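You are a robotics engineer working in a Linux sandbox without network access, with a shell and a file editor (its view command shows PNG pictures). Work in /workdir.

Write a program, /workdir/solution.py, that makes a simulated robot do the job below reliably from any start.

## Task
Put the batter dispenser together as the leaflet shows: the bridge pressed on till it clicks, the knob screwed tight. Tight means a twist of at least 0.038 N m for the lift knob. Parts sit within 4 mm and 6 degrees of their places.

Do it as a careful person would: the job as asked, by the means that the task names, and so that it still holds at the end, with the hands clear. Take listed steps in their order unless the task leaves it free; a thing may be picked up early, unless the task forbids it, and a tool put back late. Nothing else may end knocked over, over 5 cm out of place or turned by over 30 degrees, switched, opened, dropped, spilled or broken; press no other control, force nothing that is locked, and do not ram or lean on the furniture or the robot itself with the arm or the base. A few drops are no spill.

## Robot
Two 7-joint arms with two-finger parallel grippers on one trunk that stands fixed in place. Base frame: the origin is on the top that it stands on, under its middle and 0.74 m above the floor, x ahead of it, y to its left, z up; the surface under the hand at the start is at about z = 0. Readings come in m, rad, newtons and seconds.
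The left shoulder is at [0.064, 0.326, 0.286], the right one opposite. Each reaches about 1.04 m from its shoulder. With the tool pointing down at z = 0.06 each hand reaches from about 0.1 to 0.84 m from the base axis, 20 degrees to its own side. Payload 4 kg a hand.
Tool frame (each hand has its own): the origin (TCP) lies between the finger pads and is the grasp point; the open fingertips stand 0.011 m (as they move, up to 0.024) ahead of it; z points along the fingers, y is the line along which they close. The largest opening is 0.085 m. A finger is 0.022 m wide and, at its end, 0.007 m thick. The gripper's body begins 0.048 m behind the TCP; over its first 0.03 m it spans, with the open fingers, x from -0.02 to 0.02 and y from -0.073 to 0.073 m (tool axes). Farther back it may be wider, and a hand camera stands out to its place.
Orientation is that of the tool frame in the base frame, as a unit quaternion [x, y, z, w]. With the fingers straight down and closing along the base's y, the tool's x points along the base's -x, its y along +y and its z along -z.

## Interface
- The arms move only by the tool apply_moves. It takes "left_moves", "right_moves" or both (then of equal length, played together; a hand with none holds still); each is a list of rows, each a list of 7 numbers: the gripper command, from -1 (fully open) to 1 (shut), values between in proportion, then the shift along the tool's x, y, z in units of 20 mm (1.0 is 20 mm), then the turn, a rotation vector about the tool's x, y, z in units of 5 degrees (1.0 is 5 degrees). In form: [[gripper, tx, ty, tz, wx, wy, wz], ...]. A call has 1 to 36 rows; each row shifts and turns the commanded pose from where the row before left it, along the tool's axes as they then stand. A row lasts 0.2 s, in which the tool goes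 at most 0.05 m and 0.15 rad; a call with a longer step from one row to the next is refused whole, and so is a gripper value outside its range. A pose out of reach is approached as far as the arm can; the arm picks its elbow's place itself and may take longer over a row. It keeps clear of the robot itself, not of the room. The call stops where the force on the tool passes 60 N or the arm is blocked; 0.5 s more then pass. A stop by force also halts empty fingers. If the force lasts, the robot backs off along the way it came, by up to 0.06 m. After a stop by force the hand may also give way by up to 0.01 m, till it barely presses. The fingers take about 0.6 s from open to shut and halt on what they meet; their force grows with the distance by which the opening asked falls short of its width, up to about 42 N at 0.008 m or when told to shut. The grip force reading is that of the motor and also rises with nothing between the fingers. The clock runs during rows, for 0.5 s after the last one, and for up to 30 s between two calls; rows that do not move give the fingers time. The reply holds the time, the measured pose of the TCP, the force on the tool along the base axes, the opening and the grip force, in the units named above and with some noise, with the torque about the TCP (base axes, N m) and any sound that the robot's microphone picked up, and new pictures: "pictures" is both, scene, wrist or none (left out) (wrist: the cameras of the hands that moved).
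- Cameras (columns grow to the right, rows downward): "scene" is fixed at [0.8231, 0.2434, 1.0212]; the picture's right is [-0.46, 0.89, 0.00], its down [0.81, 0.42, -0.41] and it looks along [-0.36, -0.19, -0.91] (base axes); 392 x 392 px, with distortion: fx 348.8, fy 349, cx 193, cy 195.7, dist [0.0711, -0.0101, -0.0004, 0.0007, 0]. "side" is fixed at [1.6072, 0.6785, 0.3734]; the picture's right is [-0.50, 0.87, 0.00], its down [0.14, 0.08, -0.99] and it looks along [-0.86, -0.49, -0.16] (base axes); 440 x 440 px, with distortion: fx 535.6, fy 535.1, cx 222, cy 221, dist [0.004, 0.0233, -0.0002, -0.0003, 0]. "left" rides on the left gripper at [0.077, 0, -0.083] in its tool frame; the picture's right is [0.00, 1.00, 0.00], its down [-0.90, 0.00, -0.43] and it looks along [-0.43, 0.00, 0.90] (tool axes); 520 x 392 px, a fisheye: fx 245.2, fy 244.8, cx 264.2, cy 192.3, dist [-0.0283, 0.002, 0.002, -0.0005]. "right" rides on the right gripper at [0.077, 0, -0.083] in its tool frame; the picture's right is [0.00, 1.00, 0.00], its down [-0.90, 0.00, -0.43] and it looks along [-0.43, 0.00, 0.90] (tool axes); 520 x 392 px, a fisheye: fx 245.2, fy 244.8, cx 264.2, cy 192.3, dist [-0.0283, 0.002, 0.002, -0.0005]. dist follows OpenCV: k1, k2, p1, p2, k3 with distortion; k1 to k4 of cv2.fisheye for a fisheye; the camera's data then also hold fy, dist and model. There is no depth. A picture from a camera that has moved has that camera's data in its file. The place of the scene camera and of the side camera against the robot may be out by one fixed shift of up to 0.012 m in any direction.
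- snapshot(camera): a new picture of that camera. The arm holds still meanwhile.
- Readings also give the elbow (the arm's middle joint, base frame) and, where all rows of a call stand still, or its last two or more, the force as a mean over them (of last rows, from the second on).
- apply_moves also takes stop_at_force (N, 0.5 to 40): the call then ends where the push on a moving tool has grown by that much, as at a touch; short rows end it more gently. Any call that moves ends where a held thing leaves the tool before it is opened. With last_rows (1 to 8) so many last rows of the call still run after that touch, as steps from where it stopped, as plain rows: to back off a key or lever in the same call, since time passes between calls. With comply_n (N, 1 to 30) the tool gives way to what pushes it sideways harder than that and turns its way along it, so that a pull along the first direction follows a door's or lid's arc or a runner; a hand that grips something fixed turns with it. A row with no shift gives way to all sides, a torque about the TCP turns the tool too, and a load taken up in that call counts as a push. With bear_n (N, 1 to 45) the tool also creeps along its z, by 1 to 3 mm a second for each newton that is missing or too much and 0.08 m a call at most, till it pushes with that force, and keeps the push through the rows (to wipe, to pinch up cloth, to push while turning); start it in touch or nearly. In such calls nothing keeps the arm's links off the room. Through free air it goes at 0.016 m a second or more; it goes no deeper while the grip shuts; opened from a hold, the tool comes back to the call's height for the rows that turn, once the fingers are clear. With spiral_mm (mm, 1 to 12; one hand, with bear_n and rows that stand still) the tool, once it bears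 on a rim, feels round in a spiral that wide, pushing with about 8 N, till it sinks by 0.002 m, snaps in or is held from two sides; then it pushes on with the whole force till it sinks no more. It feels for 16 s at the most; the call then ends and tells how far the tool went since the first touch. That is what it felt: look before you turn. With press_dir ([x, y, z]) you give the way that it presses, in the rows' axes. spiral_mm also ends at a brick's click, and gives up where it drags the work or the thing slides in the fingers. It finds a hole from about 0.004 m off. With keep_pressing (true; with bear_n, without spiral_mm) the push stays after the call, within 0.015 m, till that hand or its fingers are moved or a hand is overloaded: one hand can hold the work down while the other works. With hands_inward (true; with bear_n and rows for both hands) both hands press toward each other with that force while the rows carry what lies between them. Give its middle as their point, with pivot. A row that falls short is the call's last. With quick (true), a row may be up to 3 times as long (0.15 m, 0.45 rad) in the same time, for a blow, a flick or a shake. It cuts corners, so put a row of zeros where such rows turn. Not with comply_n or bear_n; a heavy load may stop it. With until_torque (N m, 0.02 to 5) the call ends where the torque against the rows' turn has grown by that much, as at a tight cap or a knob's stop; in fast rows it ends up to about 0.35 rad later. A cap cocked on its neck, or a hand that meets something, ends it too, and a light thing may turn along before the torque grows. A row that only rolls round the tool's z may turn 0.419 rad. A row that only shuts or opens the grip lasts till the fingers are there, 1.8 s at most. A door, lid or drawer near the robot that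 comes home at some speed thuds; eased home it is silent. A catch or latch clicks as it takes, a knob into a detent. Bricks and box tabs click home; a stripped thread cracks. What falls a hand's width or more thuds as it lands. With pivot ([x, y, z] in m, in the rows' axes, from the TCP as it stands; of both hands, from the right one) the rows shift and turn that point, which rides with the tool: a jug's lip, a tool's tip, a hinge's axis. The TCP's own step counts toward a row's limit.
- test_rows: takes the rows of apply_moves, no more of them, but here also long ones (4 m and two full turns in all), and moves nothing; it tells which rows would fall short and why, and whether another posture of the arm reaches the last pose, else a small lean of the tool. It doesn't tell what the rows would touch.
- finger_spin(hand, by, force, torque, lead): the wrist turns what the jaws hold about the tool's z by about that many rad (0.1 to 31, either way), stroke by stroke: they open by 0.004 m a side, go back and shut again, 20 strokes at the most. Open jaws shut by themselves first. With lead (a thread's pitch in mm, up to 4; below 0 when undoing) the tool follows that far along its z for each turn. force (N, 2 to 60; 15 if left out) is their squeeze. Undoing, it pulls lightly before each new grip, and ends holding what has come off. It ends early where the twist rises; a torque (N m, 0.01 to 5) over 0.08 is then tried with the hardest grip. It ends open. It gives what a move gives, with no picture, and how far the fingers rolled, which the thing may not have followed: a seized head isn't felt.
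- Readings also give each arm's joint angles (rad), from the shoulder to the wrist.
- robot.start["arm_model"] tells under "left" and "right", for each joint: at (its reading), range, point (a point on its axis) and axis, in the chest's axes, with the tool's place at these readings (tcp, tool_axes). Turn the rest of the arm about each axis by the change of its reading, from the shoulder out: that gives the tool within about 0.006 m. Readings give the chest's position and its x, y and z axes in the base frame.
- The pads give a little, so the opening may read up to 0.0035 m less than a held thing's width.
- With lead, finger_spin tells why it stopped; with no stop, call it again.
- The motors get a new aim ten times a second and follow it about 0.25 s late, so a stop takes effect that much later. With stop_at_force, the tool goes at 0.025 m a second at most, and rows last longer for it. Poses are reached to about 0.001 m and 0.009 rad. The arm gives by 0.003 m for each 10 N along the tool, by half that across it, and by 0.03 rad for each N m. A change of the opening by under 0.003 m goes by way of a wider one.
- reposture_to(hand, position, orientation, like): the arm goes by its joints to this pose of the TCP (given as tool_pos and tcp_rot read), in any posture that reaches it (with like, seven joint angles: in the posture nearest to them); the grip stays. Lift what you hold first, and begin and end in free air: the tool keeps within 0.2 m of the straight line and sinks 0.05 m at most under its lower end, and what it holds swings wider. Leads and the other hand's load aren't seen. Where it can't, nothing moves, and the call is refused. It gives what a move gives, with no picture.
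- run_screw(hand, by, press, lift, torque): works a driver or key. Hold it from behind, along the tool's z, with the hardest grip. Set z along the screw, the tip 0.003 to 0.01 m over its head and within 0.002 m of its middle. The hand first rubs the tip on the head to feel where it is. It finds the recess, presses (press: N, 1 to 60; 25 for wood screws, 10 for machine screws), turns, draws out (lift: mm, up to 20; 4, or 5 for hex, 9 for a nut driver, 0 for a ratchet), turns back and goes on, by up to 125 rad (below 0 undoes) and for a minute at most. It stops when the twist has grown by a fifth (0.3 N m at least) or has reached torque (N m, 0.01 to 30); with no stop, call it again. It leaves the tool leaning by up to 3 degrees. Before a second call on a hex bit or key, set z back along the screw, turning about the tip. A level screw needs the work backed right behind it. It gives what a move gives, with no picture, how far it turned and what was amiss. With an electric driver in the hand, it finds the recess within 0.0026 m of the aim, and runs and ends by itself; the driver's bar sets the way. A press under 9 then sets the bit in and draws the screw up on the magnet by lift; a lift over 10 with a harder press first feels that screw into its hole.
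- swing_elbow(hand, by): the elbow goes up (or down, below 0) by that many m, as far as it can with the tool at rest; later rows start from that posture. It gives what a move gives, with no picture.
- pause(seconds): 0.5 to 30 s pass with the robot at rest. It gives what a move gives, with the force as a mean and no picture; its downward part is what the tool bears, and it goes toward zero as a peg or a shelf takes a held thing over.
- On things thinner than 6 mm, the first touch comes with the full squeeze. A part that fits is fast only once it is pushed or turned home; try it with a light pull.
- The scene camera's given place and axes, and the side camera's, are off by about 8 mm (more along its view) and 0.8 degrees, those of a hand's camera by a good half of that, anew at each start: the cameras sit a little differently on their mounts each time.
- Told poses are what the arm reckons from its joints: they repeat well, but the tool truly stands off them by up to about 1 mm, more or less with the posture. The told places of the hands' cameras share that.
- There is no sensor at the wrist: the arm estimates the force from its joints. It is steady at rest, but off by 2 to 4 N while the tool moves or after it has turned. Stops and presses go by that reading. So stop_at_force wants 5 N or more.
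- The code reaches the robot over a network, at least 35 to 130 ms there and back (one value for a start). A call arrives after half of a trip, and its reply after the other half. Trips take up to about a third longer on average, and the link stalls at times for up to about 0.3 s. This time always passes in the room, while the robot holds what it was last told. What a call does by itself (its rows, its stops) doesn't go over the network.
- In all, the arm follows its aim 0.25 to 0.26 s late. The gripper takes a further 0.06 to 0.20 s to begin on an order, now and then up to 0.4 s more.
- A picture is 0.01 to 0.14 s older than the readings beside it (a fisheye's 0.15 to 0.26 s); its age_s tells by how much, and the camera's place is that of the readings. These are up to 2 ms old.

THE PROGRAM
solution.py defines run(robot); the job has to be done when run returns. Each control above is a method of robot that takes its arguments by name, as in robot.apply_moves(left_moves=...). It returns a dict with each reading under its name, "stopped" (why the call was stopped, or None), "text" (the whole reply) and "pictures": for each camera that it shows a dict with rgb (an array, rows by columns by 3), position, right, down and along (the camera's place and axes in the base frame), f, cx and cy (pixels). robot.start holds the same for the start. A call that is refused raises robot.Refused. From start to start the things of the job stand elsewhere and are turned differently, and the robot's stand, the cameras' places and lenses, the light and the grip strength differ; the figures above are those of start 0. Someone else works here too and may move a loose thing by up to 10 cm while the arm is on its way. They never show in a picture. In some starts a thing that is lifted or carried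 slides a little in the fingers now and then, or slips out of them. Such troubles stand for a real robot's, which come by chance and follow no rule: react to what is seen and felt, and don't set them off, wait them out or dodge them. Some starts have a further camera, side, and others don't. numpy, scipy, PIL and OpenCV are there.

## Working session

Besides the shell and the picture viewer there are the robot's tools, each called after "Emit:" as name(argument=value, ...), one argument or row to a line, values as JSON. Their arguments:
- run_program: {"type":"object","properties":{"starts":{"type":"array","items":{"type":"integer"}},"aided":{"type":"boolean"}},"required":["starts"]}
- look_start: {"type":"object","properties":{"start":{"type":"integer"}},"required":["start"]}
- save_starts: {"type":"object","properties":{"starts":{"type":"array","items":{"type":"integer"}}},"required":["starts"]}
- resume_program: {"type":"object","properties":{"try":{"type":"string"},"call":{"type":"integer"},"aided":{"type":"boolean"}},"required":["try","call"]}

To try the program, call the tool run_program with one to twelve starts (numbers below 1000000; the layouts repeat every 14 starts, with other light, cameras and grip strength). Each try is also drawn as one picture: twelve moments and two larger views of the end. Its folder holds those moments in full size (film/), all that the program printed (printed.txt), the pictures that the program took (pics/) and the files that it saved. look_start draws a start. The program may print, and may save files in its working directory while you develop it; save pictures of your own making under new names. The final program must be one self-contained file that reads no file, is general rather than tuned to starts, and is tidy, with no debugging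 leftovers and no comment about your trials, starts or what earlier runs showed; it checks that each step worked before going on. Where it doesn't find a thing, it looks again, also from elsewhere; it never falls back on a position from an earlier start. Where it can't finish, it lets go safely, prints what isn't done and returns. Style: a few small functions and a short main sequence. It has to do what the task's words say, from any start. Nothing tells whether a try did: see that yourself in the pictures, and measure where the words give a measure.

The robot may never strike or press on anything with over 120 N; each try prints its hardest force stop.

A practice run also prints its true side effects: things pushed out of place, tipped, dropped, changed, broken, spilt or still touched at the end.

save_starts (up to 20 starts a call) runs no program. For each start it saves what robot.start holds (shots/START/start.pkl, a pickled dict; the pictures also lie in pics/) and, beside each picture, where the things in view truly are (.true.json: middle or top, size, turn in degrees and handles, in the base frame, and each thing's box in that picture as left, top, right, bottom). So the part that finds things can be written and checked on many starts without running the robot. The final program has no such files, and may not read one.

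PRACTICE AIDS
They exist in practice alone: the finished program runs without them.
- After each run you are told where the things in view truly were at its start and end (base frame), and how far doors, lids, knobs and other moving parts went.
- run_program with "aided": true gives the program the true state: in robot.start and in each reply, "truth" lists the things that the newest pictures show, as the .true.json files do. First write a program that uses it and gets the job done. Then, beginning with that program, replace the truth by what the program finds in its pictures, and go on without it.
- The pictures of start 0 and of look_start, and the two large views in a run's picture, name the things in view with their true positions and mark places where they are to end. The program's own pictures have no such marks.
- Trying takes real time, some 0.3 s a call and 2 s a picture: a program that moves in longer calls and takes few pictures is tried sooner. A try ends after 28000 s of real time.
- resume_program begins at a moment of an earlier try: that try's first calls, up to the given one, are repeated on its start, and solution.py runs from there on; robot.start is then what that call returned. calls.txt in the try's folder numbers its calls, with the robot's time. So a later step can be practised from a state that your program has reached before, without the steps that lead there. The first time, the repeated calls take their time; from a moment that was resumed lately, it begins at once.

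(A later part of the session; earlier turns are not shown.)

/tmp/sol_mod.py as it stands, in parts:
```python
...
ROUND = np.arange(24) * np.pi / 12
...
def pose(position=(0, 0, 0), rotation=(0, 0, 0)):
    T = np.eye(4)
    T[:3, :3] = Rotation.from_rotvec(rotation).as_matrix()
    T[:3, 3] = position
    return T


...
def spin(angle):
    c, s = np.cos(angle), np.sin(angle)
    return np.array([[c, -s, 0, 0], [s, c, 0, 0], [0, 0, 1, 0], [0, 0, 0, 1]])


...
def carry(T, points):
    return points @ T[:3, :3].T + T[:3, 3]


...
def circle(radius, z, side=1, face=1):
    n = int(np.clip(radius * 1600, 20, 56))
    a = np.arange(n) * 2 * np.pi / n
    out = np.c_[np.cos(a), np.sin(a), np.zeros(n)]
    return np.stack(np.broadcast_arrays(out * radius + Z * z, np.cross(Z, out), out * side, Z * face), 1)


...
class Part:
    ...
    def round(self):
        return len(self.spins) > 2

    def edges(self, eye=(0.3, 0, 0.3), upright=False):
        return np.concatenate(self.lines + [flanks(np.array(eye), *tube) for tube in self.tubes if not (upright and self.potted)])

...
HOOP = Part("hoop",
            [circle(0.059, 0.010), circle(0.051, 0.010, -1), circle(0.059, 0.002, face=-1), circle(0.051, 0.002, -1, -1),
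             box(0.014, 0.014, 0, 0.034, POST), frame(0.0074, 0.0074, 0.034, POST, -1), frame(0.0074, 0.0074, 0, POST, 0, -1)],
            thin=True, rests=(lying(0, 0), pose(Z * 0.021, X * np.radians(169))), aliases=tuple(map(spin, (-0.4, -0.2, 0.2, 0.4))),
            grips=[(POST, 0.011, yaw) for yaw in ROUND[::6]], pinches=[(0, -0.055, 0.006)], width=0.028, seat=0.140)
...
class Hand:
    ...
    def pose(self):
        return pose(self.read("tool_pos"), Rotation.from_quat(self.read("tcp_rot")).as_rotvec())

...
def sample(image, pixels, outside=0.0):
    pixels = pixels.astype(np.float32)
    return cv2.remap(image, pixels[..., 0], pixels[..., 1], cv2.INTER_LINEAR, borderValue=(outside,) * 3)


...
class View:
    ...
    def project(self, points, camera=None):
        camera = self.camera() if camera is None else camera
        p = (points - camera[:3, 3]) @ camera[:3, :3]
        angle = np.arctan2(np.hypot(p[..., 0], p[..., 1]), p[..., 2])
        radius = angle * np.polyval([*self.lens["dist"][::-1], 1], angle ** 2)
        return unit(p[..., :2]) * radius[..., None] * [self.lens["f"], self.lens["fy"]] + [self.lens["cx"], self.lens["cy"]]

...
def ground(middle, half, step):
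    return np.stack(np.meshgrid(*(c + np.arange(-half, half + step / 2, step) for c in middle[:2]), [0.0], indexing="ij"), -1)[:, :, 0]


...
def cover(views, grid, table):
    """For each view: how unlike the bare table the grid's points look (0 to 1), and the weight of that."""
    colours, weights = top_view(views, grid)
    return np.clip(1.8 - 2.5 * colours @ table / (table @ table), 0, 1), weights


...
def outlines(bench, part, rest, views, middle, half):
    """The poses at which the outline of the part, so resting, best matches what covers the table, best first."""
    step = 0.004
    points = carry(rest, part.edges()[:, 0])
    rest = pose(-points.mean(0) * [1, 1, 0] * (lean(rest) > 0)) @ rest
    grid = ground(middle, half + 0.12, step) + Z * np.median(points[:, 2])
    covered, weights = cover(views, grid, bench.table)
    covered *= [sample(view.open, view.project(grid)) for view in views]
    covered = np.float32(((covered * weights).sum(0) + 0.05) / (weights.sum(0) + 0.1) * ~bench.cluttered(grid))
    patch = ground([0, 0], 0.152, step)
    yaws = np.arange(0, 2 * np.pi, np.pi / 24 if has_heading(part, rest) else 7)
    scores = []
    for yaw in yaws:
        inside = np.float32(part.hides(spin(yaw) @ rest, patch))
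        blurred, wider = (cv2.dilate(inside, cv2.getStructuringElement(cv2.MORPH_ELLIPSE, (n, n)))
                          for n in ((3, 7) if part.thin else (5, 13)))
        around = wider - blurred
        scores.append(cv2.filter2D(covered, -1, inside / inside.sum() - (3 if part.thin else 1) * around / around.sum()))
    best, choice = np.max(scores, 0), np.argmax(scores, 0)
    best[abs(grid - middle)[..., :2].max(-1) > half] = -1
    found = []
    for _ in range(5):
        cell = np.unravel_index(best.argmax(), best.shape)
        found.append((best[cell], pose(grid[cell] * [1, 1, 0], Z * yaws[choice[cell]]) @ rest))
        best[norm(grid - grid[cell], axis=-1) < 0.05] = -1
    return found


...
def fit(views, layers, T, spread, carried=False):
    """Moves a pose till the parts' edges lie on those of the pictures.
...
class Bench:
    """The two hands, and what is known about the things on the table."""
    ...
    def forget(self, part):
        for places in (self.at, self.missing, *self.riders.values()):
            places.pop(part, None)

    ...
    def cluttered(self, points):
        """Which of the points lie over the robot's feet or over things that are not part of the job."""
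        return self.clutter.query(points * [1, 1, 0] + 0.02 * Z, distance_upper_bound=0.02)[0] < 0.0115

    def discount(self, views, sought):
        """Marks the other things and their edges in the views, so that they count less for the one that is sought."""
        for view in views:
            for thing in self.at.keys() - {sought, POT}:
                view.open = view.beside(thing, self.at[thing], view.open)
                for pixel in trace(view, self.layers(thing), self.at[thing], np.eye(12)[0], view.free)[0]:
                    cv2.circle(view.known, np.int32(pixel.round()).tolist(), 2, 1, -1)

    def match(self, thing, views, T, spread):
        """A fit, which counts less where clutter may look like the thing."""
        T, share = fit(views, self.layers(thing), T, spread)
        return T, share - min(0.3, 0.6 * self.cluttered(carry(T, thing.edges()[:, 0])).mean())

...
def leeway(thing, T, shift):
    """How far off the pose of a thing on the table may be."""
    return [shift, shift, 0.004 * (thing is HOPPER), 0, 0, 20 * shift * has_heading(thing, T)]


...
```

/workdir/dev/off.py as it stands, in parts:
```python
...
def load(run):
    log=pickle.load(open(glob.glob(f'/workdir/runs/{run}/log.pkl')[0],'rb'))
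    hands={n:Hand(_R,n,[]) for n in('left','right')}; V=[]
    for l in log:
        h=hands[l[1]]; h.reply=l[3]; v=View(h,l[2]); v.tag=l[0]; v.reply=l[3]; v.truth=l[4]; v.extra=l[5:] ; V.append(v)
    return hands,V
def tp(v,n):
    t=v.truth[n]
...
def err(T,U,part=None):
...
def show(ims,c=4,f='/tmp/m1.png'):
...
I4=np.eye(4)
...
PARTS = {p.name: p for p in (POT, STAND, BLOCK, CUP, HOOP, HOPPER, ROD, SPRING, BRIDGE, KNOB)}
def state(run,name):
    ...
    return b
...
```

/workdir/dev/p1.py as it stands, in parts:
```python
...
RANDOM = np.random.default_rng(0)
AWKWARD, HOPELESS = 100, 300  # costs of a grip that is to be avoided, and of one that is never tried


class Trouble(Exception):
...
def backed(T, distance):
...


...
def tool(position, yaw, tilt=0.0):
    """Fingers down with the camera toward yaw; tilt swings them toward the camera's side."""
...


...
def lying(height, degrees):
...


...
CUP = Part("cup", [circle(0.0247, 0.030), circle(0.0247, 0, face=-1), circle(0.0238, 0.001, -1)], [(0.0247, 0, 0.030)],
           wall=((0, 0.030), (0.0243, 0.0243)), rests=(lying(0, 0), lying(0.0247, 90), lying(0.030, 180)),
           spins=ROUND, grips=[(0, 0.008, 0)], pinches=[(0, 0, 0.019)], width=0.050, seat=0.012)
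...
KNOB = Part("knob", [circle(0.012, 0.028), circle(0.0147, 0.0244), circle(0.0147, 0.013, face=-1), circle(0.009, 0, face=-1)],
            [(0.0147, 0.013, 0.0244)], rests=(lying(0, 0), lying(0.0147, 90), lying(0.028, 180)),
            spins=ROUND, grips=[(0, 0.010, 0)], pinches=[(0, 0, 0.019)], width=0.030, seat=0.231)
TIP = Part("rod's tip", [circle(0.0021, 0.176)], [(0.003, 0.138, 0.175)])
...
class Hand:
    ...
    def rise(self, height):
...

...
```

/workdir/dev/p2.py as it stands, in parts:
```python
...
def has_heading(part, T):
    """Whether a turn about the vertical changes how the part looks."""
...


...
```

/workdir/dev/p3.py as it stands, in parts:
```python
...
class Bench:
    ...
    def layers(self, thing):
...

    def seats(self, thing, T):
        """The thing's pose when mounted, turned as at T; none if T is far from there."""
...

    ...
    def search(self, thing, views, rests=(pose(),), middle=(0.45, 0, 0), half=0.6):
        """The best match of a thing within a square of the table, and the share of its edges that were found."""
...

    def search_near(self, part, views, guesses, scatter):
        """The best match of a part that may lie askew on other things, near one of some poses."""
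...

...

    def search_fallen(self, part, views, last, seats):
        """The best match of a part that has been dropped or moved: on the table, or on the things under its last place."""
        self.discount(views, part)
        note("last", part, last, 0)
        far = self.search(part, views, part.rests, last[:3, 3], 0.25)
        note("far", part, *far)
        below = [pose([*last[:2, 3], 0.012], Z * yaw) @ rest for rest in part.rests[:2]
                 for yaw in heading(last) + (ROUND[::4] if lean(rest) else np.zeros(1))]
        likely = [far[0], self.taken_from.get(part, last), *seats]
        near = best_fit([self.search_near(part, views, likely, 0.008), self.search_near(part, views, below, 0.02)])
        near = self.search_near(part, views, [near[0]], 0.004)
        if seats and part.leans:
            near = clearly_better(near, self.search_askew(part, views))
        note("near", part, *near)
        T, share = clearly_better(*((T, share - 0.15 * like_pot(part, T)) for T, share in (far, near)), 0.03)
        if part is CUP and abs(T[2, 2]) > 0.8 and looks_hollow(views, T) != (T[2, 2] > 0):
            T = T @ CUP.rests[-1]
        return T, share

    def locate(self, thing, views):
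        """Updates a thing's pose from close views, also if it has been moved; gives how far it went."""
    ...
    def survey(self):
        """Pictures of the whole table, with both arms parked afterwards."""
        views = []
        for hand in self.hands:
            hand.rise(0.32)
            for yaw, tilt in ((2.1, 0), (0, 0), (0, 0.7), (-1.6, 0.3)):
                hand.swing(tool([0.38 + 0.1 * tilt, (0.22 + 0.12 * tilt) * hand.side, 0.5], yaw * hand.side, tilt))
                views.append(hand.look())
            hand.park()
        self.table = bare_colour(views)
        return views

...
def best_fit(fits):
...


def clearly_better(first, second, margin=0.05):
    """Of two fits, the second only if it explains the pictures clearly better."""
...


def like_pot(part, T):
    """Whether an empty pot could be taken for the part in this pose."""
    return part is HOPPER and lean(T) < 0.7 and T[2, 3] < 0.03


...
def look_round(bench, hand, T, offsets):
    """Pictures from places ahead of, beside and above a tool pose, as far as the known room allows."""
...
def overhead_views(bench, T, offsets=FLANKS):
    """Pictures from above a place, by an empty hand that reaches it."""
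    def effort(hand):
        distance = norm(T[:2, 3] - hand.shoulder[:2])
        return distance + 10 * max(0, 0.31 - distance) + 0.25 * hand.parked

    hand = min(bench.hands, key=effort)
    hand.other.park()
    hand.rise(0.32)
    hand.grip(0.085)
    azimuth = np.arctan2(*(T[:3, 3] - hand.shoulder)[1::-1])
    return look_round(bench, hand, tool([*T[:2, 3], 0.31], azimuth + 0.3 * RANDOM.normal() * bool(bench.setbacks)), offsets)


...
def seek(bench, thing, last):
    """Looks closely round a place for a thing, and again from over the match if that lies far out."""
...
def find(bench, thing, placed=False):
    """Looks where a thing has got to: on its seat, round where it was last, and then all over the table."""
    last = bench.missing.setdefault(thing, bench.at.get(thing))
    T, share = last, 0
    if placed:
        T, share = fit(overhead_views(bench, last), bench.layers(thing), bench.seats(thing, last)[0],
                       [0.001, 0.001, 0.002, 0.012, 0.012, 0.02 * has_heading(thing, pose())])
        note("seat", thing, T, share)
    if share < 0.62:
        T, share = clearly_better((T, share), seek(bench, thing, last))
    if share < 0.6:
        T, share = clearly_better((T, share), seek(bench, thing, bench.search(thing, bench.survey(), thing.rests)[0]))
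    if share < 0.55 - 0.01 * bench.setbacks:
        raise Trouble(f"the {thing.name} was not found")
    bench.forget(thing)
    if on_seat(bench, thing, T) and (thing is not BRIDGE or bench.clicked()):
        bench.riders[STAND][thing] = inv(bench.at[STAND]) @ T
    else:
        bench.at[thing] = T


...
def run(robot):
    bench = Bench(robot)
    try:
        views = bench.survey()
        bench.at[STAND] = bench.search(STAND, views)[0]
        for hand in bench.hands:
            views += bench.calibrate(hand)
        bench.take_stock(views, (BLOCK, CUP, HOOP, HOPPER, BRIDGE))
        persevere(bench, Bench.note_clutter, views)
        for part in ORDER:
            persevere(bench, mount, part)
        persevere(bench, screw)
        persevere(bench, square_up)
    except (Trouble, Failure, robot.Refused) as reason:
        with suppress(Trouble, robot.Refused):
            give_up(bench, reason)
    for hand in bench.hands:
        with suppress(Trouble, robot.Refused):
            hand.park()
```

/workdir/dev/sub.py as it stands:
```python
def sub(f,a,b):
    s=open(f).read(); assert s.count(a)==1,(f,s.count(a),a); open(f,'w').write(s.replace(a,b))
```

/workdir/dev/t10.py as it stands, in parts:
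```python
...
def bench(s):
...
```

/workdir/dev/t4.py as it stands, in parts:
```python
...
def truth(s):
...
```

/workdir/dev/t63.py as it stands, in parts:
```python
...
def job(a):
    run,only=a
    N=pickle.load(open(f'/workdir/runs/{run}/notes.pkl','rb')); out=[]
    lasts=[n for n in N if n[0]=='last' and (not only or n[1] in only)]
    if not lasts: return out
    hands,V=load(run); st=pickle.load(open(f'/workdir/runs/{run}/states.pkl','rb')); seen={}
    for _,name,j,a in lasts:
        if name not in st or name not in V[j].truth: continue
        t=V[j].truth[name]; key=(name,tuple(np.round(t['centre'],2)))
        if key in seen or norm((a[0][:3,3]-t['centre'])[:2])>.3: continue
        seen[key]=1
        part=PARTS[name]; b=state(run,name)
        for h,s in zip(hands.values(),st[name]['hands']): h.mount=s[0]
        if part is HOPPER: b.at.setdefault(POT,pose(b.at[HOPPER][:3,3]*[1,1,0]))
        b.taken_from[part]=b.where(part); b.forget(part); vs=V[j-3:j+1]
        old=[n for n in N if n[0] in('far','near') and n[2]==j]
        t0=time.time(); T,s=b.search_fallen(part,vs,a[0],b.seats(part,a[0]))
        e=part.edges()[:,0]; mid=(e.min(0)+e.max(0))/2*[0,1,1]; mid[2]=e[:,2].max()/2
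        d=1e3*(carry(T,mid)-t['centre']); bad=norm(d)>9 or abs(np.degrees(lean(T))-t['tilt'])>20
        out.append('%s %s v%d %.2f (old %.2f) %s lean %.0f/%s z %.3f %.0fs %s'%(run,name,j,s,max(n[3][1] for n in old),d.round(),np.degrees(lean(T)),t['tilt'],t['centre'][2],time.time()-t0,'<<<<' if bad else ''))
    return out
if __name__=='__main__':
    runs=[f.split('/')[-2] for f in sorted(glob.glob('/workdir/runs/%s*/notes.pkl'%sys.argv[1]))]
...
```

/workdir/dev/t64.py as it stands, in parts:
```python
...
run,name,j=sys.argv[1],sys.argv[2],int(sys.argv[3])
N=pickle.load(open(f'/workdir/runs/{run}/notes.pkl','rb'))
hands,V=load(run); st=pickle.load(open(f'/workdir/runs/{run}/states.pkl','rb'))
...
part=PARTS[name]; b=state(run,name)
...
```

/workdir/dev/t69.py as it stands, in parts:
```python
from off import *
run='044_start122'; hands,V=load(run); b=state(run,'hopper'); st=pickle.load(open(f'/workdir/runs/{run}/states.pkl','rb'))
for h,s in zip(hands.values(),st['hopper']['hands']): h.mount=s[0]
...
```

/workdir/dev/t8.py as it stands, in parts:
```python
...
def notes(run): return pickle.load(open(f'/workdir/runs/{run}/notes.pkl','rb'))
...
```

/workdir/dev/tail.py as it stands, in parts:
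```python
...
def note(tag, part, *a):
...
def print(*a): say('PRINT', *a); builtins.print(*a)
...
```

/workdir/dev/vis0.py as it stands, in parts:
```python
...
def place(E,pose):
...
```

```bash
cd /workdir/dev; cat > t70.py <<'E'
from off import *
run='044_start125'; hands,V=load(run); b=state(run,'hoop'); st=pickle.load(open(f'/workdir/runs/{run}/states.pkl','rb'))
for h,s in zip(hands.values(),st['hoop']['hands']): h.mount=s[0]
ims=[]
for i in (36,37,38,39,40,41,42,43):
    U=tp(V[i],'hoop')
    im=V[i].lens['rgb'].copy(); px=V[i].project(carry(U,HOOP.edges()[:,0]))
    for u in px: cv2.circle(im,(int(u[0]),int(u[1])),0,(0,255,0),1)
    cv2.putText(im,str(i),(70,20),0,.6,(255,255,0),2); ims.append(im[:,40:480])
show(ims)
for vs in ([V[37]],[V[38]],V[40:44]):
    U=tp(vs[-1],'hoop'); b.discount(vs,HOOP)
    print([round(b.match(HOOP,vs,U@spin(a),leeway(HOOP,U,.008))[1],2) for a in ROUND])
    print([round(fit(vs,[(HOOP,I4)],U@spin(a),leeway(HOOP,U,.008))[1],2) for a in ROUND])
    print([(round(float(sc),2),err(T,U,HOOP)) for sc,T in outlines(b,HOOP,pose(),vs,U[:3,3],.14)])
E
python t70.py
```

```text
[np.float64(0.94), np.float64(0.75), np.float64(0.64), np.float64(0.78), np.float64(0.87), np.float64(0.91), np.float64(0.85), np.float64(0.82), np.float64(0.73), np.float64(0.7), np.float64(0.67), np.float64(0.7), np.float64(0.69), np.float64(0.62), np.float64(0.6), np.float64(0.59), np.float64(0.56), np.float64(0.6), np.float64(0.62), np.float64(0.59), np.float64(0.6), np.float64(0.61), np.float64(0.61), np.float64(0.69)]
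[np.float64(0.94), np.float64(0.75), np.float64(0.64), np.float64(0.78), np.float64(0.87), np.float64(0.91), np.float64(0.85), np.float64(0.82), np.float64(0.73), np.float64(0.7), np.float64(0.67), np.float64(0.7), np.float64(0.69), np.float64(0.62), np.float64(0.6), np.float64(0.59), np.float64(0.56), np.float64(0.6), np.float64(0.62), np.float64(0.59), np.float64(0.6), np.float64(0.61), np.float64(0.61), np.float64(0.69)]
[(-0.05, '(104.0 96.0 0.0 97.5d)'), (-0.08, '(-104.0 136.0 0.0 30.0d)'), (-0.11, '(88.0 48.0 0.0 52.5d)'), (-0.12, '(-140.0 -24.0 0.0 165.0d)'), (-0.17, '(-140.0 92.0 0.0 -142.5d)')]
[np.float64(0.97), np.float64(0.7), np.float64(0.67), np.float64(0.86), np.float64(0.9), np.float64(0.92), np.float64(0.92), np.float64(0.86), np.float64(0.75), np.float64(0.69), np.float64(0.66), np.float64(0.66), np.float64(0.64), np.float64(0.65), np.float64(0.66), np.float64(0.66), np.float64(0.64), np.float64(0.64), np.float64(0.64), np.float64(0.64), np.float64(0.64), np.float64(0.63), np.float64(0.67), np.float64(0.7)]
[np.float64(0.97), np.float64(0.7), np.float64(0.67), np.float64(0.86), np.float64(0.9), np.float64(0.92), np.float64(0.92), np.float64(0.86), np.float64(0.75), np.float64(0.69), np.float64(0.66), np.float64(0.66), np.float64(0.64), np.float64(0.65), np.float64(0.66), np.float64(0.66), np.float64(0.64), np.float64(0.64), np.float64(0.64), np.float64(0.64), np.float64(0.64), np.float64(0.63), np.float64(0.67), np.float64(0.7)]
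[(-0.02, '(-124.0 76.0 0.0 -105.0d)'), (-0.1, '(-140.0 28.0 0.0 120.0d)'), (-0.14, '(-100.0 120.0 0.0 -75.0d)'), (-0.15, '(136.0 32.0 0.0 105.0d)'), (-0.15, '(-124.0 -28.0 0.0 165.0d)')]
[np.float64(0.95), np.float64(0.95), np.float64(0.76), np.float64(0.64), np.float64(0.68), np.float64(0.7), np.float64(0.7), np.float64(0.7), np.float64(0.73), np.float64(0.73), np.float64(0.68), np.float64(0.71), np.float64(0.71), np.float64(0.66), np.float64(0.64), np.float64(0.6), np.float64(0.6), np.float64(0.59), np.float64(0.57), np.float64(0.6), np.float64(0.63), np.float64(0.62), np.float64(0.73), np.float64(0.95)]
[np.float64(0.95), np.float64(0.95), np.float64(0.76), np.float64(0.64), np.float64(0.68), np.float64(0.7), np.float64(0.7), np.float64(0.7), np.float64(0.73), np.float64(0.73), np.float64(0.68), np.float64(0.71), np.float64(0.71), np.float64(0.66), np.float64(0.64), np.float64(0.6), np.float64(0.6), np.float64(0.59), np.float64(0.57), np.float64(0.6), np.float64(0.63), np.float64(0.62), np.float64(0.73), np.float64(0.95)]
[(-0.03, '(84.0 -140.0 0.0 30.0d)'), (-0.04, '(-140.0 -140.0 0.0 37.5d)'), (-0.06, '(60.0 -88.0 0.0 -105.0d)'), (-0.07, '(32.0 -140.0 0.0 105.0d)'), (-0.07, '(-88.0 -140.0 0.0 97.5d)')]
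```

View /tmp/m1.png

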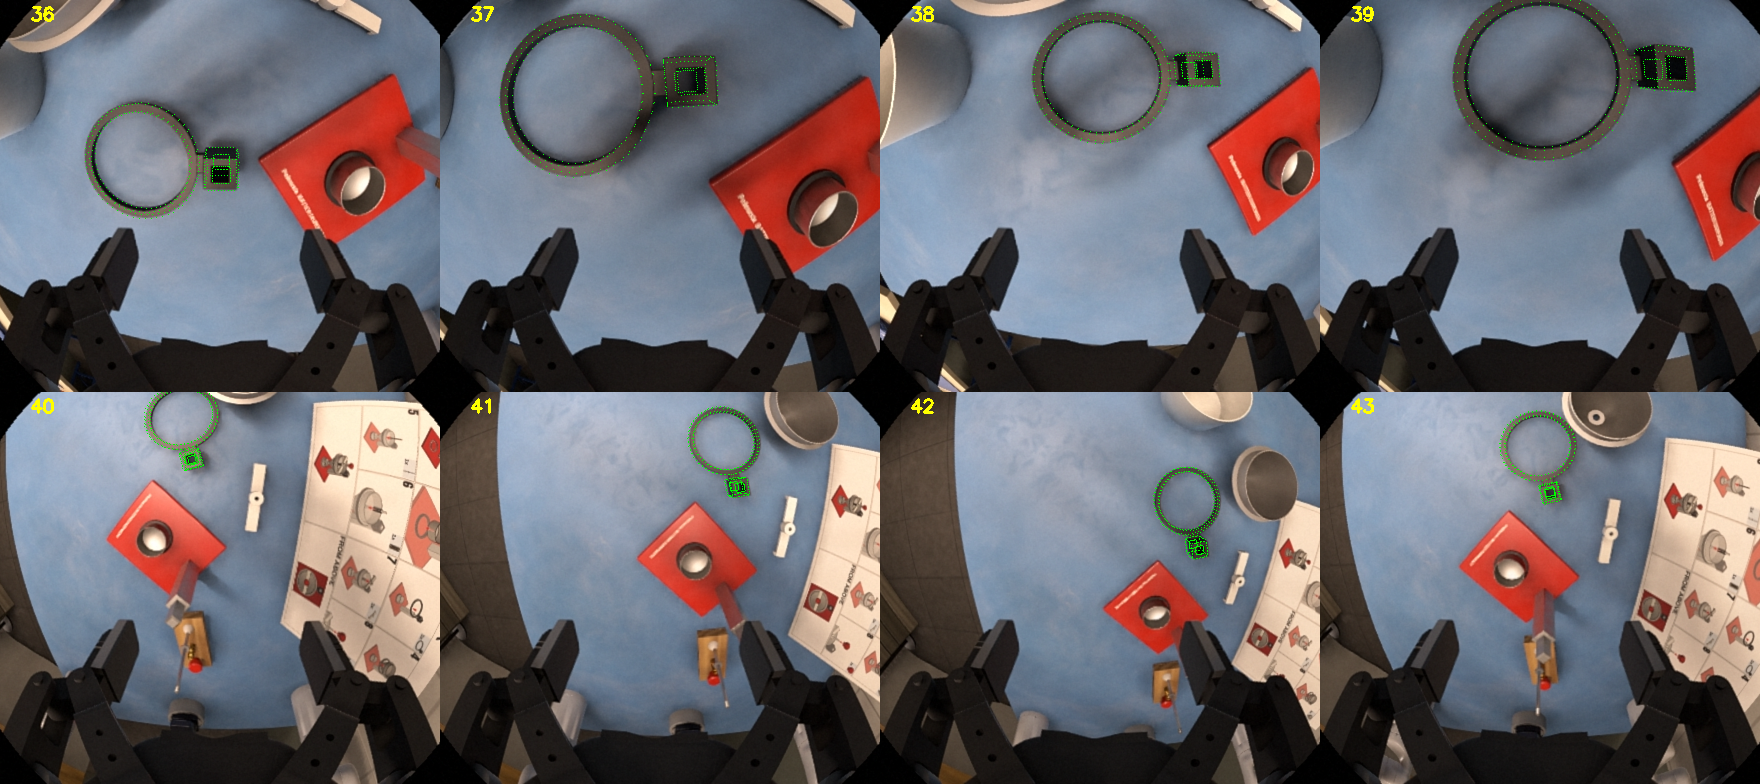

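```bash
cd /workdir/dev; cat > t71.py <<'E'
from off import *
run='044_start125'; hands,V=load(run); b=state(run,'hoop'); st=pickle.load(open(f'/workdir/runs/{run}/states.pkl','rb'))
for h,s in zip(hands.values(),st['hoop']['hands']): h.mount=s[0]
ims=[]
print({p.name:T[:3,3] for p,T in b.at.items()}, b.table)
for vs in ([V[37]],V[40:44],V[:16]):
    U=tp(V[43],'hoop'); b.discount(vs,HOOP)
    grid=ground(U[:3,3],.26,.004)+Z*.01
    c,w=cover(vs,grid,b.table); o=np.array([sample(v.open,v.project(grid)) for v in vs])
    for m in ((c*w).sum(0)/(w.sum(0)+.1),(o*w).sum(0)/(w.sum(0)+.1),b.cluttered(grid)*1.):
        ims.append(cv2.resize(np.uint8(np.dstack([m]*3)*255)[::-1,::-1],None,fx=3,fy=3,interpolation=0))
show(ims,3)
E
python t71.py
```

```text
{'stand': array([0.4849, 0.0222, 0.    ]), 'block': array([ 0.267 , -0.0362,  0.    ]), 'hoop': array([0.7105, 0.0609, 0.    ]), 'hopper': array([ 0.741 , -0.1088,  0.0013]), 'bridge': array([ 0.5538, -0.1417,  0.    ])} [-0.0474 -0.0042  0.0514]
```

View /tmp/m1.png

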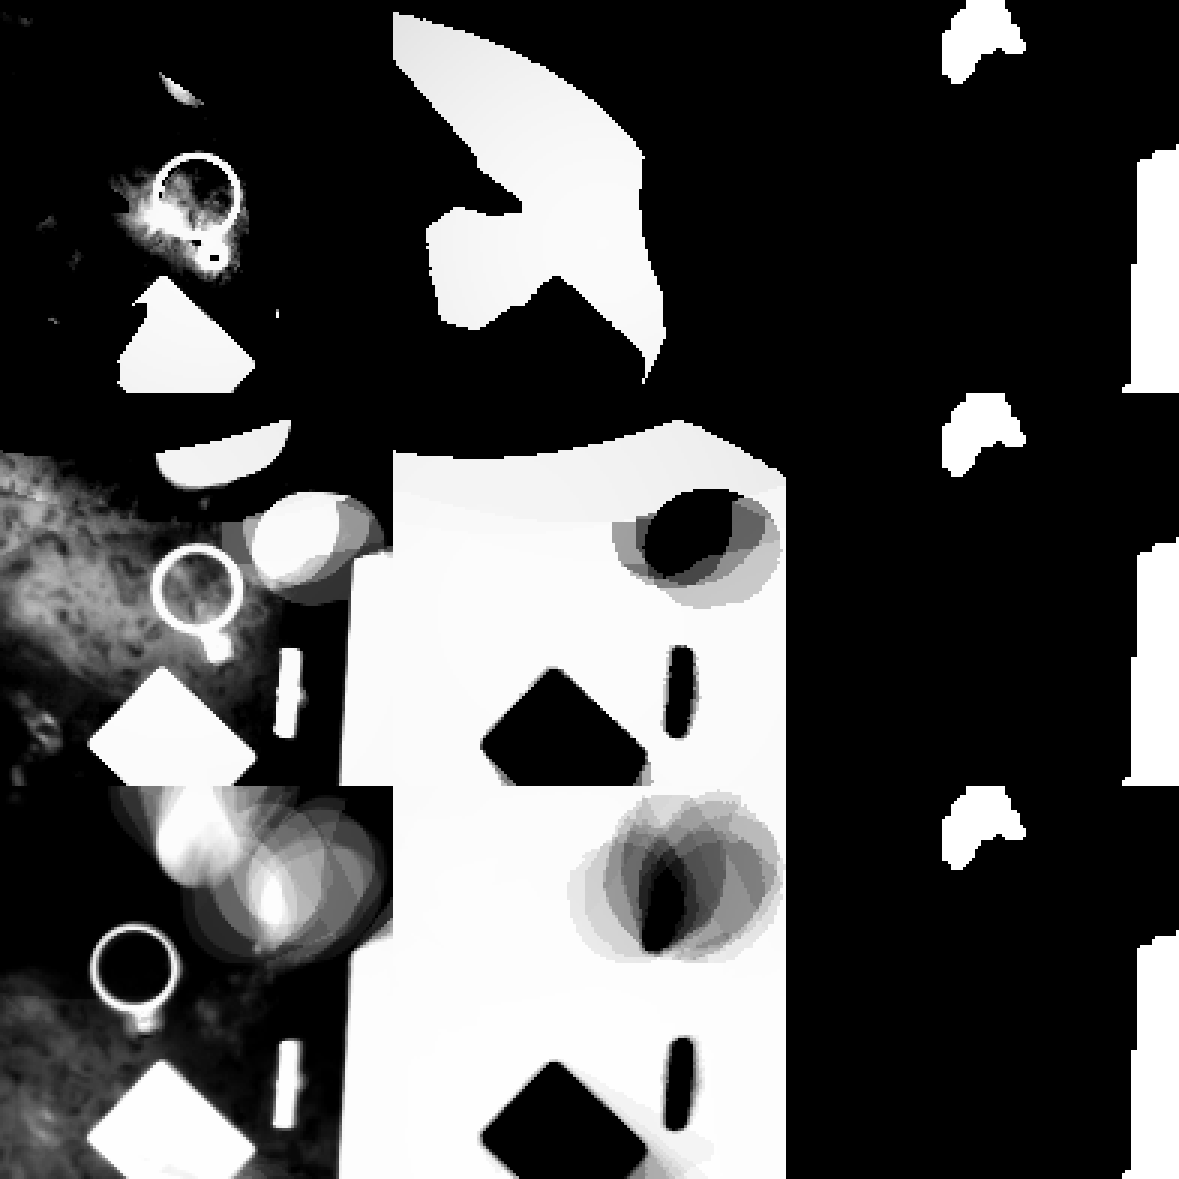

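```bash
cd /workdir/dev; for f in p1 p2 p3; do cp $f.py $f.bak6; done; cat > t72.py <<'E'
from off import *
import sol_mod, inspect
from multiprocessing import Pool
base=inspect.getsource(sol_mod.outlines)
def variant(w,top):
    s=base.replace('(3 if part.thin else 1)','%s'%w)
    if top: s=s.replace('    patch =','    covered = cv2.morphologyEx(covered, cv2.MORPH_TOPHAT, np.ones((%d,%d),np.uint8))\n    patch ='%(top,top))
    d=dict(vars(sol_mod)); exec(s,d); return d['outlines']
VAR={(w,t):variant(w,t) for w,t in ((3,0),(2,0),(1.5,0),(1,0),(1,11),(1.5,11),(2,11))}
def rank(f,b,part,vs,mid,half,t):
    rest=part.rests[part is HOOP and t['tilt']>90]
    e=part.edges()[:,0]; m=(e.min(0)+e.max(0))/2*[0,1,1]; m[2]=e[:,2].max()/2
    L=f(b,part,rest,vs,mid,half)
    for k,(sc,T) in enumerate(L):
        if min(norm((carry(T@a,m)-t['centre'])[:2]) for a in (I4,*part.aliases))<.016: return '%d(%+.2f)'%(k,sc-max(s for j,(s,_) in enumerate(L) if j!=k))
    return '-       '
def job(run):
    N=pickle.load(open(f'/workdir/runs/{run}/notes.pkl','rb')); out=[]
    try: hands,V=load(run); st=pickle.load(open(f'/workdir/runs/{run}/states.pkl','rb'))
    except Exception: return out
    seen={}
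    for _,name,j,a in [n for n in N if n[0]=='last' and n[1] in('hoop','rod')]:
        if name not in st or name not in V[j].truth: continue
        t=V[j].truth[name]; key=(name,tuple(np.round(t['centre'],2)))
        if key in seen or norm((a[0][:3,3]-t['centre'])[:2])>.24 or t['centre'][2]>.03: continue
        seen[key]=1; part=PARTS[name]; b=state(run,name)
        for h,s in zip(hands.values(),st[name]['hands']): h.mount=s[0]
        b.forget(part); vs=V[j-3:j+1]; b.discount(vs,part)
        out.append('%s %-4s v%-3d '%(run,name,j)+' '.join(rank(f,b,part,vs,a[0][:3,3],.25,t) for f in VAR.values()))
    if run[:3] in('044','038') and 'cup' in st and len(V)>16:
        b=state(run,'cup'); b.clutter=Bench(_R).clutter if 0 else sol_mod.Bench(type('R',(),{'start':{}})).clutter
        for h,s in zip(hands.values(),st['cup']['hands']): h.mount=s[0]
        hands,V=load(run)
        for h,s in zip(hands.values(),st['cup']['hands']): h.mount=s[0]
        out.append('%s hoop stock '%run+' '.join(rank(f,b,HOOP,V[:16],np.array([.45,0,0]),.6,V[0].truth['hoop']) for f in VAR.values()))
    return out
if __name__=='__main__':
    print(list(VAR))
    runs=[f.split('/')[-2] for f in sorted(glob.glob('/workdir/runs/0[34]*/notes.pkl'))]
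    with Pool(2) as p:
        for o in p.imap(job,runs):
            for l in o: print(l,flush=True)
E
time timeout 560 python t72.py
```

```text
[(3, 0), (2, 0), (1.5, 0), (1, 0), (1, 11), (1.5, 11), (2, 11)]
033_start44 hoop v27  0(+0.45) 0(+0.43) 0(+0.41) 0(+0.39) 0(+0.39) 0(+0.41) 0(+0.42)
033_start44 hoop v33  0(+0.39) 0(+0.43) 0(+0.42) 0(+0.41) 0(+0.40) 0(+0.42) 0(+0.43)
033_start44 rod  v57  1(-0.10) 0(+0.01) 0(+0.05) 0(+0.08) 0(+0.06) 0(+0.04) 0(+0.01)
033_start44 rod  v63  0(+0.11) 0(+0.11) 0(+0.11) 0(+0.08) 0(+0.08) 0(+0.10) 0(+0.12)
033_start44 rod  v69  0(+0.11) 0(+0.12) 0(+0.11) 0(+0.12) 0(+0.12) 0(+0.11) 0(+0.12)
034_start69 hoop v27  0(+0.41) 0(+0.39) 0(+0.38) 0(+0.33) 0(+0.32) 0(+0.38) 0(+0.40)
038_start86 hoop stock 0(+0.16) 0(+0.18) 0(+0.18) 0(+0.19) 0(+0.18) 0(+0.19) 0(+0.21)
038_start87 hoop v27  0(+0.39) 0(+0.36) 0(+0.34) 0(+0.33) 0(+0.33) 0(+0.34) 0(+0.36)
038_start87 hoop stock 0(+0.23) 0(+0.17) 0(+0.14) 0(+0.11) 0(+0.10) 0(+0.13) 0(+0.16)
038_start88 hoop stock 0(+0.21) 0(+0.17) 0(+0.16) 0(+0.13) 0(+0.11) 0(+0.14) 0(+0.17)
038_start89 hoop v27  0(+0.20) 0(+0.17) 0(+0.15) 0(+0.14) 0(+0.14) 0(+0.15) 0(+0.17)
038_start89 hoop stock 0(+0.22) 0(+0.21) 0(+0.21) 0(+0.20) 0(+0.18) 0(+0.21) 0(+0.23)
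038_start90 hoop v51  0(+0.24) 0(+0.23) 0(+0.22) 0(+0.21) 0(+0.21) 0(+0.22) 0(+0.23)
038_start90 hoop stock 0(+0.37) 0(+0.34) 0(+0.32) 0(+0.23) 0(+0.25) 0(+0.28) 0(+0.31)
038_start91 hoop v27  0(+0.24) 0(+0.24) 0(+0.23) 0(+0.24) 0(+0.24) 0(+0.24) 0(+0.24)
038_start91 hoop stock 0(+0.30) 0(+0.28) 0(+0.27) 0(+0.25) 0(+0.23) 0(+0.25) 0(+0.28)
038_start92 rod  v48  0(+0.06) 0(+0.07) 0(+0.09) 0(+0.12) 0(+0.12) 0(+0.09) 0(+0.07)
038_start92 hoop stock 0(+0.21) 0(+0.19) 0(+0.18) 0(+0.13) 0(+0.13) 0(+0.16) 0(+0.18)
038_start93 rod  v48  0(+0.07) 0(+0.04) 0(+0.03) 0(+0.01) 0(+0.01) 0(+0.03) 0(+0.05)
038_start93 hoop stock 0(+0.28) 0(+0.24) 0(+0.22) 0(+0.19) 0(+0.20) 0(+0.24) 0(+0.27)
040_start89 hoop v4   0(+0.18) 0(+0.16) 0(+0.14) 0(+0.13) 0(+0.13) 0(+0.14) 0(+0.16)
040_start89 hoop v15  0(+0.49) 0(+0.47) 0(+0.41) 0(+0.35) 0(+0.34) 0(+0.38) 0(+0.42)
043_start101 rod  v3   0(+0.20) 0(+0.18) 0(+0.14) 0(+0.16) 0(+0.18) 0(+0.19) 0(+0.20)
043_start101 rod  v13  0(+0.08) 0(+0.14) 0(+0.15) 0(+0.15) 0(+0.15) 0(+0.15) 0(+0.14)
044_start112 rod  v39  0(+0.00) 0(+0.05) 0(+0.07) 0(+0.10) 0(+0.10) 0(+0.07) 0(+0.06)
044_start112 hoop stock 0(+0.22) 0(+0.24) 0(+0.25) 0(+0.26) 0(+0.27) 0(+0.26) 0(+0.26)
044_start113 hoop stock 0(+0.27) 0(+0.21) 0(+0.18) 0(+0.15) 0(+0.16) 0(+0.18) 0(+0.21)
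044_start114 hoop stock 0(+0.13) 0(+0.13) 0(+0.13) 0(+0.13) 0(+0.12) 0(+0.13) 0(+0.14)
044_start115 hoop v27  0(+0.36) 0(+0.41) 0(+0.42) 0(+0.41) 0(+0.41) 0(+0.42) 0(+0.40)
044_start115 hoop stock 0(+0.28) 0(+0.23) 0(+0.20) 0(+0.16) 0(+0.16) 0(+0.19) 0(+0.22)
044_start116 hoop v33  0(+0.47) 0(+0.45) 0(+0.44) 0(+0.41) 0(+0.41) 0(+0.44) 0(+0.46)
044_start116 hoop stock 0(+0.25) 0(+0.24) 0(+0.23) 0(+0.21) 0(+0.17) 0(+0.19) 0(+0.22)
044_start117 hoop v33  0(+0.44) 0(+0.42) 0(+0.40) 0(+0.38) 0(+0.37) 0(+0.38) 0(+0.38)
044_start117 hoop stock 0(+0.18) 0(+0.18) 0(+0.17) 0(+0.16) 0(+0.16) 0(+0.18) 0(+0.20)
044_start118 hoop stock 0(+0.24) 0(+0.19) 0(+0.15) 0(+0.06) 0(+0.10) 0(+0.13) 0(+0.15)
044_start119 hoop v27  0(+0.40) 0(+0.38) 0(+0.37) 0(+0.35) 0(+0.35) 0(+0.37) 0(+0.37)
044_start119 hoop stock 0(+0.17) 0(+0.13) 0(+0.11) 0(+0.08) 0(+0.06) 0(+0.09) 0(+0.12)
044_start122 hoop stock 0(+0.38) 0(+0.38) 0(+0.38) 0(+0.37) 0(+0.36) 0(+0.38) 0(+0.41)
044_start123 hoop stock 0(+0.21) 0(+0.18) 0(+0.16) 0(+0.14) 0(+0.13) 0(+0.15) 0(+0.17)
044_start124 hoop v29  0(+0.39) 0(+0.42) 0(+0.41) 0(+0.40) 0(+0.37) 0(+0.39) 0(+0.40)
044_start124 hoop stock 0(+0.18) 0(+0.15) 0(+0.13) 0(+0.09) 0(+0.10) 0(+0.14) 0(+0.17)
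044_start125 hoop v29  0(+0.47) 0(+0.47) 0(+0.47) 0(+0.47) 0(+0.47) 0(+0.48) 0(+0.48)
044_start125 hoop v35  0(+0.47) 0(+0.48) 0(+0.48) 0(+0.47) 0(+0.44) 0(+0.45) 0(+0.46)
044_start125 hoop v43  -        0(+0.10) 0(+0.18) 0(+0.24) 0(+0.27) 0(+0.26) 0(+0.24)
044_start125 hoop stock 0(+0.34) 0(+0.33) 0(+0.33) 0(+0.33) 0(+0.31) 0(+0.35) 0(+0.38)
real	2m22.250s
user	4m23.193s
sys	0m10.358s
```

```bash
cd /workdir/dev; cat > e80.py <<'E'
from sub import sub
sub('p2.py','(3 if part.thin else 1)','(1.5 if part.thin else 1)')
sub('p3.py','''        views = []
        for hand in self.hands:
            hand.rise(0.32)''','''        views = []
        for hand in sorted(self.hands, key=lambda hand: hand.parked):
            hand.rise(0.32)''')
sub('p3.py','''    def search_fallen(self, part, views, last, seats):
        """The best match of a part that has been dropped or moved: on the table, or on the things under its last place."""
        self.discount(views, part)
''','''    def search_fallen(self, part, views, last, seats):
        """The best match of a part that has been dropped or moved: on the table, or on the things under its last place."""
        seated = [fit_seated(part, views, seat) for seat in seats]
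        self.discount(views, part)
''')
sub('p3.py','''        likely = [far[0], self.taken_from.get(part, last), *seats]
''','''        likely = [far[0], self.taken_from.get(part, last), pose([*last[:2, 3], 0]), *seats]
''')
sub('p3.py','''        near = self.search_near(part, views, [near[0]], 0.004)
''','''        near = self.search_near(part, views, [near[0] @ alias for alias in (pose(), *part.aliases)], 0.004)
''')
sub('p3.py','''            T = T @ CUP.rests[-1]
        return T, share
''','''            T = T @ CUP.rests[-1]
        note("seated", part, *seated[0]) if seated else None
        return best_fit([(T, share), *(found for found in seated if found[1] > SEATED)])
''')
sub('p3.py','''def like_pot(part, T):''','''def fit_seated(part, views, seat):
    return fit(views, [(part, pose())], seat, [0.001, 0.001, 0.002, 0.012, 0.012, 0.02 * has_heading(part, pose())])


def like_pot(part, T):''')
sub('p3.py','''        T, share = fit(overhead_views(bench, last), bench.layers(thing), bench.seats(thing, last)[0],
                       [0.001, 0.001, 0.002, 0.012, 0.012, 0.02 * has_heading(thing, pose())])
''','''        T, share = fit_seated(thing, overhead_views(bench, last), bench.seats(thing, last)[0])
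''')
sub('p3.py','if share < 0.62:','if share < SEATED:')
sub('p3.py','''        T, share = clearly_better((T, share), seek(bench, thing, bench.search(thing, bench.survey(), thing.rests)[0]))
''','''        views = bench.survey()
        bench.discount(views, thing)
        T, share = clearly_better((T, share), seek(bench, thing, bench.search(thing, views, thing.rests)[0]))
''')
sub('p1.py','''that is never tried
''','''that is never tried
SEATED = 0.62                 # the share of its edges that must be found for a part to count as mounted
''')
sub('p3.py','''    azimuth = np.arctan2(*(T[:3, 3] - hand.shoulder)[1::-1])
    return look_round(bench, hand, tool([*T[:2, 3], 0.31], azimuth + 0.3 * RANDOM.normal() * bool(bench.setbacks)), offsets)
''','''    x, y, _ = T[:3, 3] - hand.shoulder
    yaw, tilt = np.arctan2(y, x) + 0.3 * RANDOM.normal() * bool(bench.setbacks), np.clip(1.6 * np.hypot(x, y) - 1, 0, 0.6)
    return look_round(bench, hand, backed(tool([*T[:2, 3], 0], yaw, tilt), 0.31 / np.cos(tilt)), offsets)
''')
sub('p3.py','Pictures from above a place, by an empty hand that reaches it.','Pictures from above a place, by an empty hand; it leans outward to see a place that is far off.')
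sub('p1.py','''rests=(lying(0, 0), lying(0.0147, 90), lying(0.028, 180)),
            spins=ROUND, grips=[(0, 0.010, 0)]''','''rests=(lying(0, 0), lying(0.0147, 90), lying(0.028, 180)), aliases=(lying(0.0374, 180),),
            spins=ROUND, grips=[(0, 0.010, 0)]''')
E
python e80.py; python t64.py 044_start112 knob 62 3; python t64.py 044_start112 knob 68 2; python t64.py 044_start114 cup 22 2; python t64.py 044_start125 hoop 43 2; python t64.py 044_start125 rod 81 2
```

```text
   last 0.00 [ -7. -13.  56.] lean 0
   far 0.39 [-150. -271.  -29.] lean 90
   near 0.91 [-0. -1. -2.] lean 156
0.9063197026022304
   last 0.00 [ -7. -13.  56.] lean 0
   far 0.39 [-150. -271.  -29.] lean 90
   near 0.89 [ 0. -1. -2.] lean 155
0.8933823529411765
   last 0.00 [ -7. -13.  56.] lean 0
   far 0.39 [-150. -271.  -29.] lean 90
   near 0.85 [-0. -1. -2.] lean 160
0.8516129032258065
   last 0.00 [-1. -1. -8.] lean 6
   far 0.42 [-156. -249.  -29.] lean 90
   near 0.84 [ 0. -2. -2.] lean 160
0.8419475655430712
   last 0.00 [-1. -1. -8.] lean 6
   far 0.42 [-156. -249.  -29.] lean 90
   near 0.90 [ 0. -1. -2.] lean 156
0.9025830258302585
   last 0.00 [-0. -0. 33.] lean 0
   far 0.26 [-223.  201.   -2.] lean 90
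   near 0.48 [-2.  3.  1.] lean 14
   hollow [3.75 3.08 2.34 3.04] 0.00 [-2.  3.  1.] lean 14
   seated 0.86 [-1. -0. -2.] lean 0
0.8567639257294429
   last 0.00 [-0. -0. 33.] lean 0
   far 0.26 [-223.  201.   -2.] lean 90
   near 0.49 [-3.  3.  1.] lean 13
   hollow [3.74 3.07 2.33 3.06] 0.00 [-3.  3.  1.] lean 13
   seated 0.43 [-1. -0. -2.] lean 0
0.49411764705882355
   last 0.00 [17.  4.  0.] lean 0
   far 0.95 [17.  4.  0.] lean 0
   near 0.96 [17.  4. -1.] lean 2
0.9524185587364264
   last 0.00 [17.  4.  0.] lean 0
   far 0.95 [17.  4.  0.] lean 0
   near 0.96 [17.  4. -1.] lean 2
0.9524185587364264
   last 0.00 [  0.   1. 210.] lean 0
   far 0.35 [-117. -266.  -81.] lean 93
   near 0.62 [ 0.  1. -0.] lean 0
   seated 0.18 [94. 59. 58.] lean 0
0.6192439862542956
   last 0.00 [  0.   1. 210.] lean 0
   far 0.35 [-117. -266.  -81.] lean 93
   near 0.62 [ 0.  1. -0.] lean 1
   seated 0.10 [94. 59. 58.] lean 0
0.6196551724137931
```

```bash
cd /workdir/dev; python - <<'E'
from sub import sub
sub('t63.py',"        t0=time.time(); T,s=","        ss=[0]; sol_mod.note=lambda tag,p,T,s: ss.append(s) if tag=='seated' else None\n        t0=time.time(); T,s=")
sub('t63.py',"'<<<<' if bad else ''","'seat %.2f '%ss[-1]+('<<<<' if bad else '')")
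E
(python t63.py 03; python t63.py 04) > /tmp/reg1.txt 2>&1; cat /tmp/reg1.txt
```

```text
Still running in the background as job /tmp/bash_jobs.1000/744a84d9edd2 (pid 13505).
```

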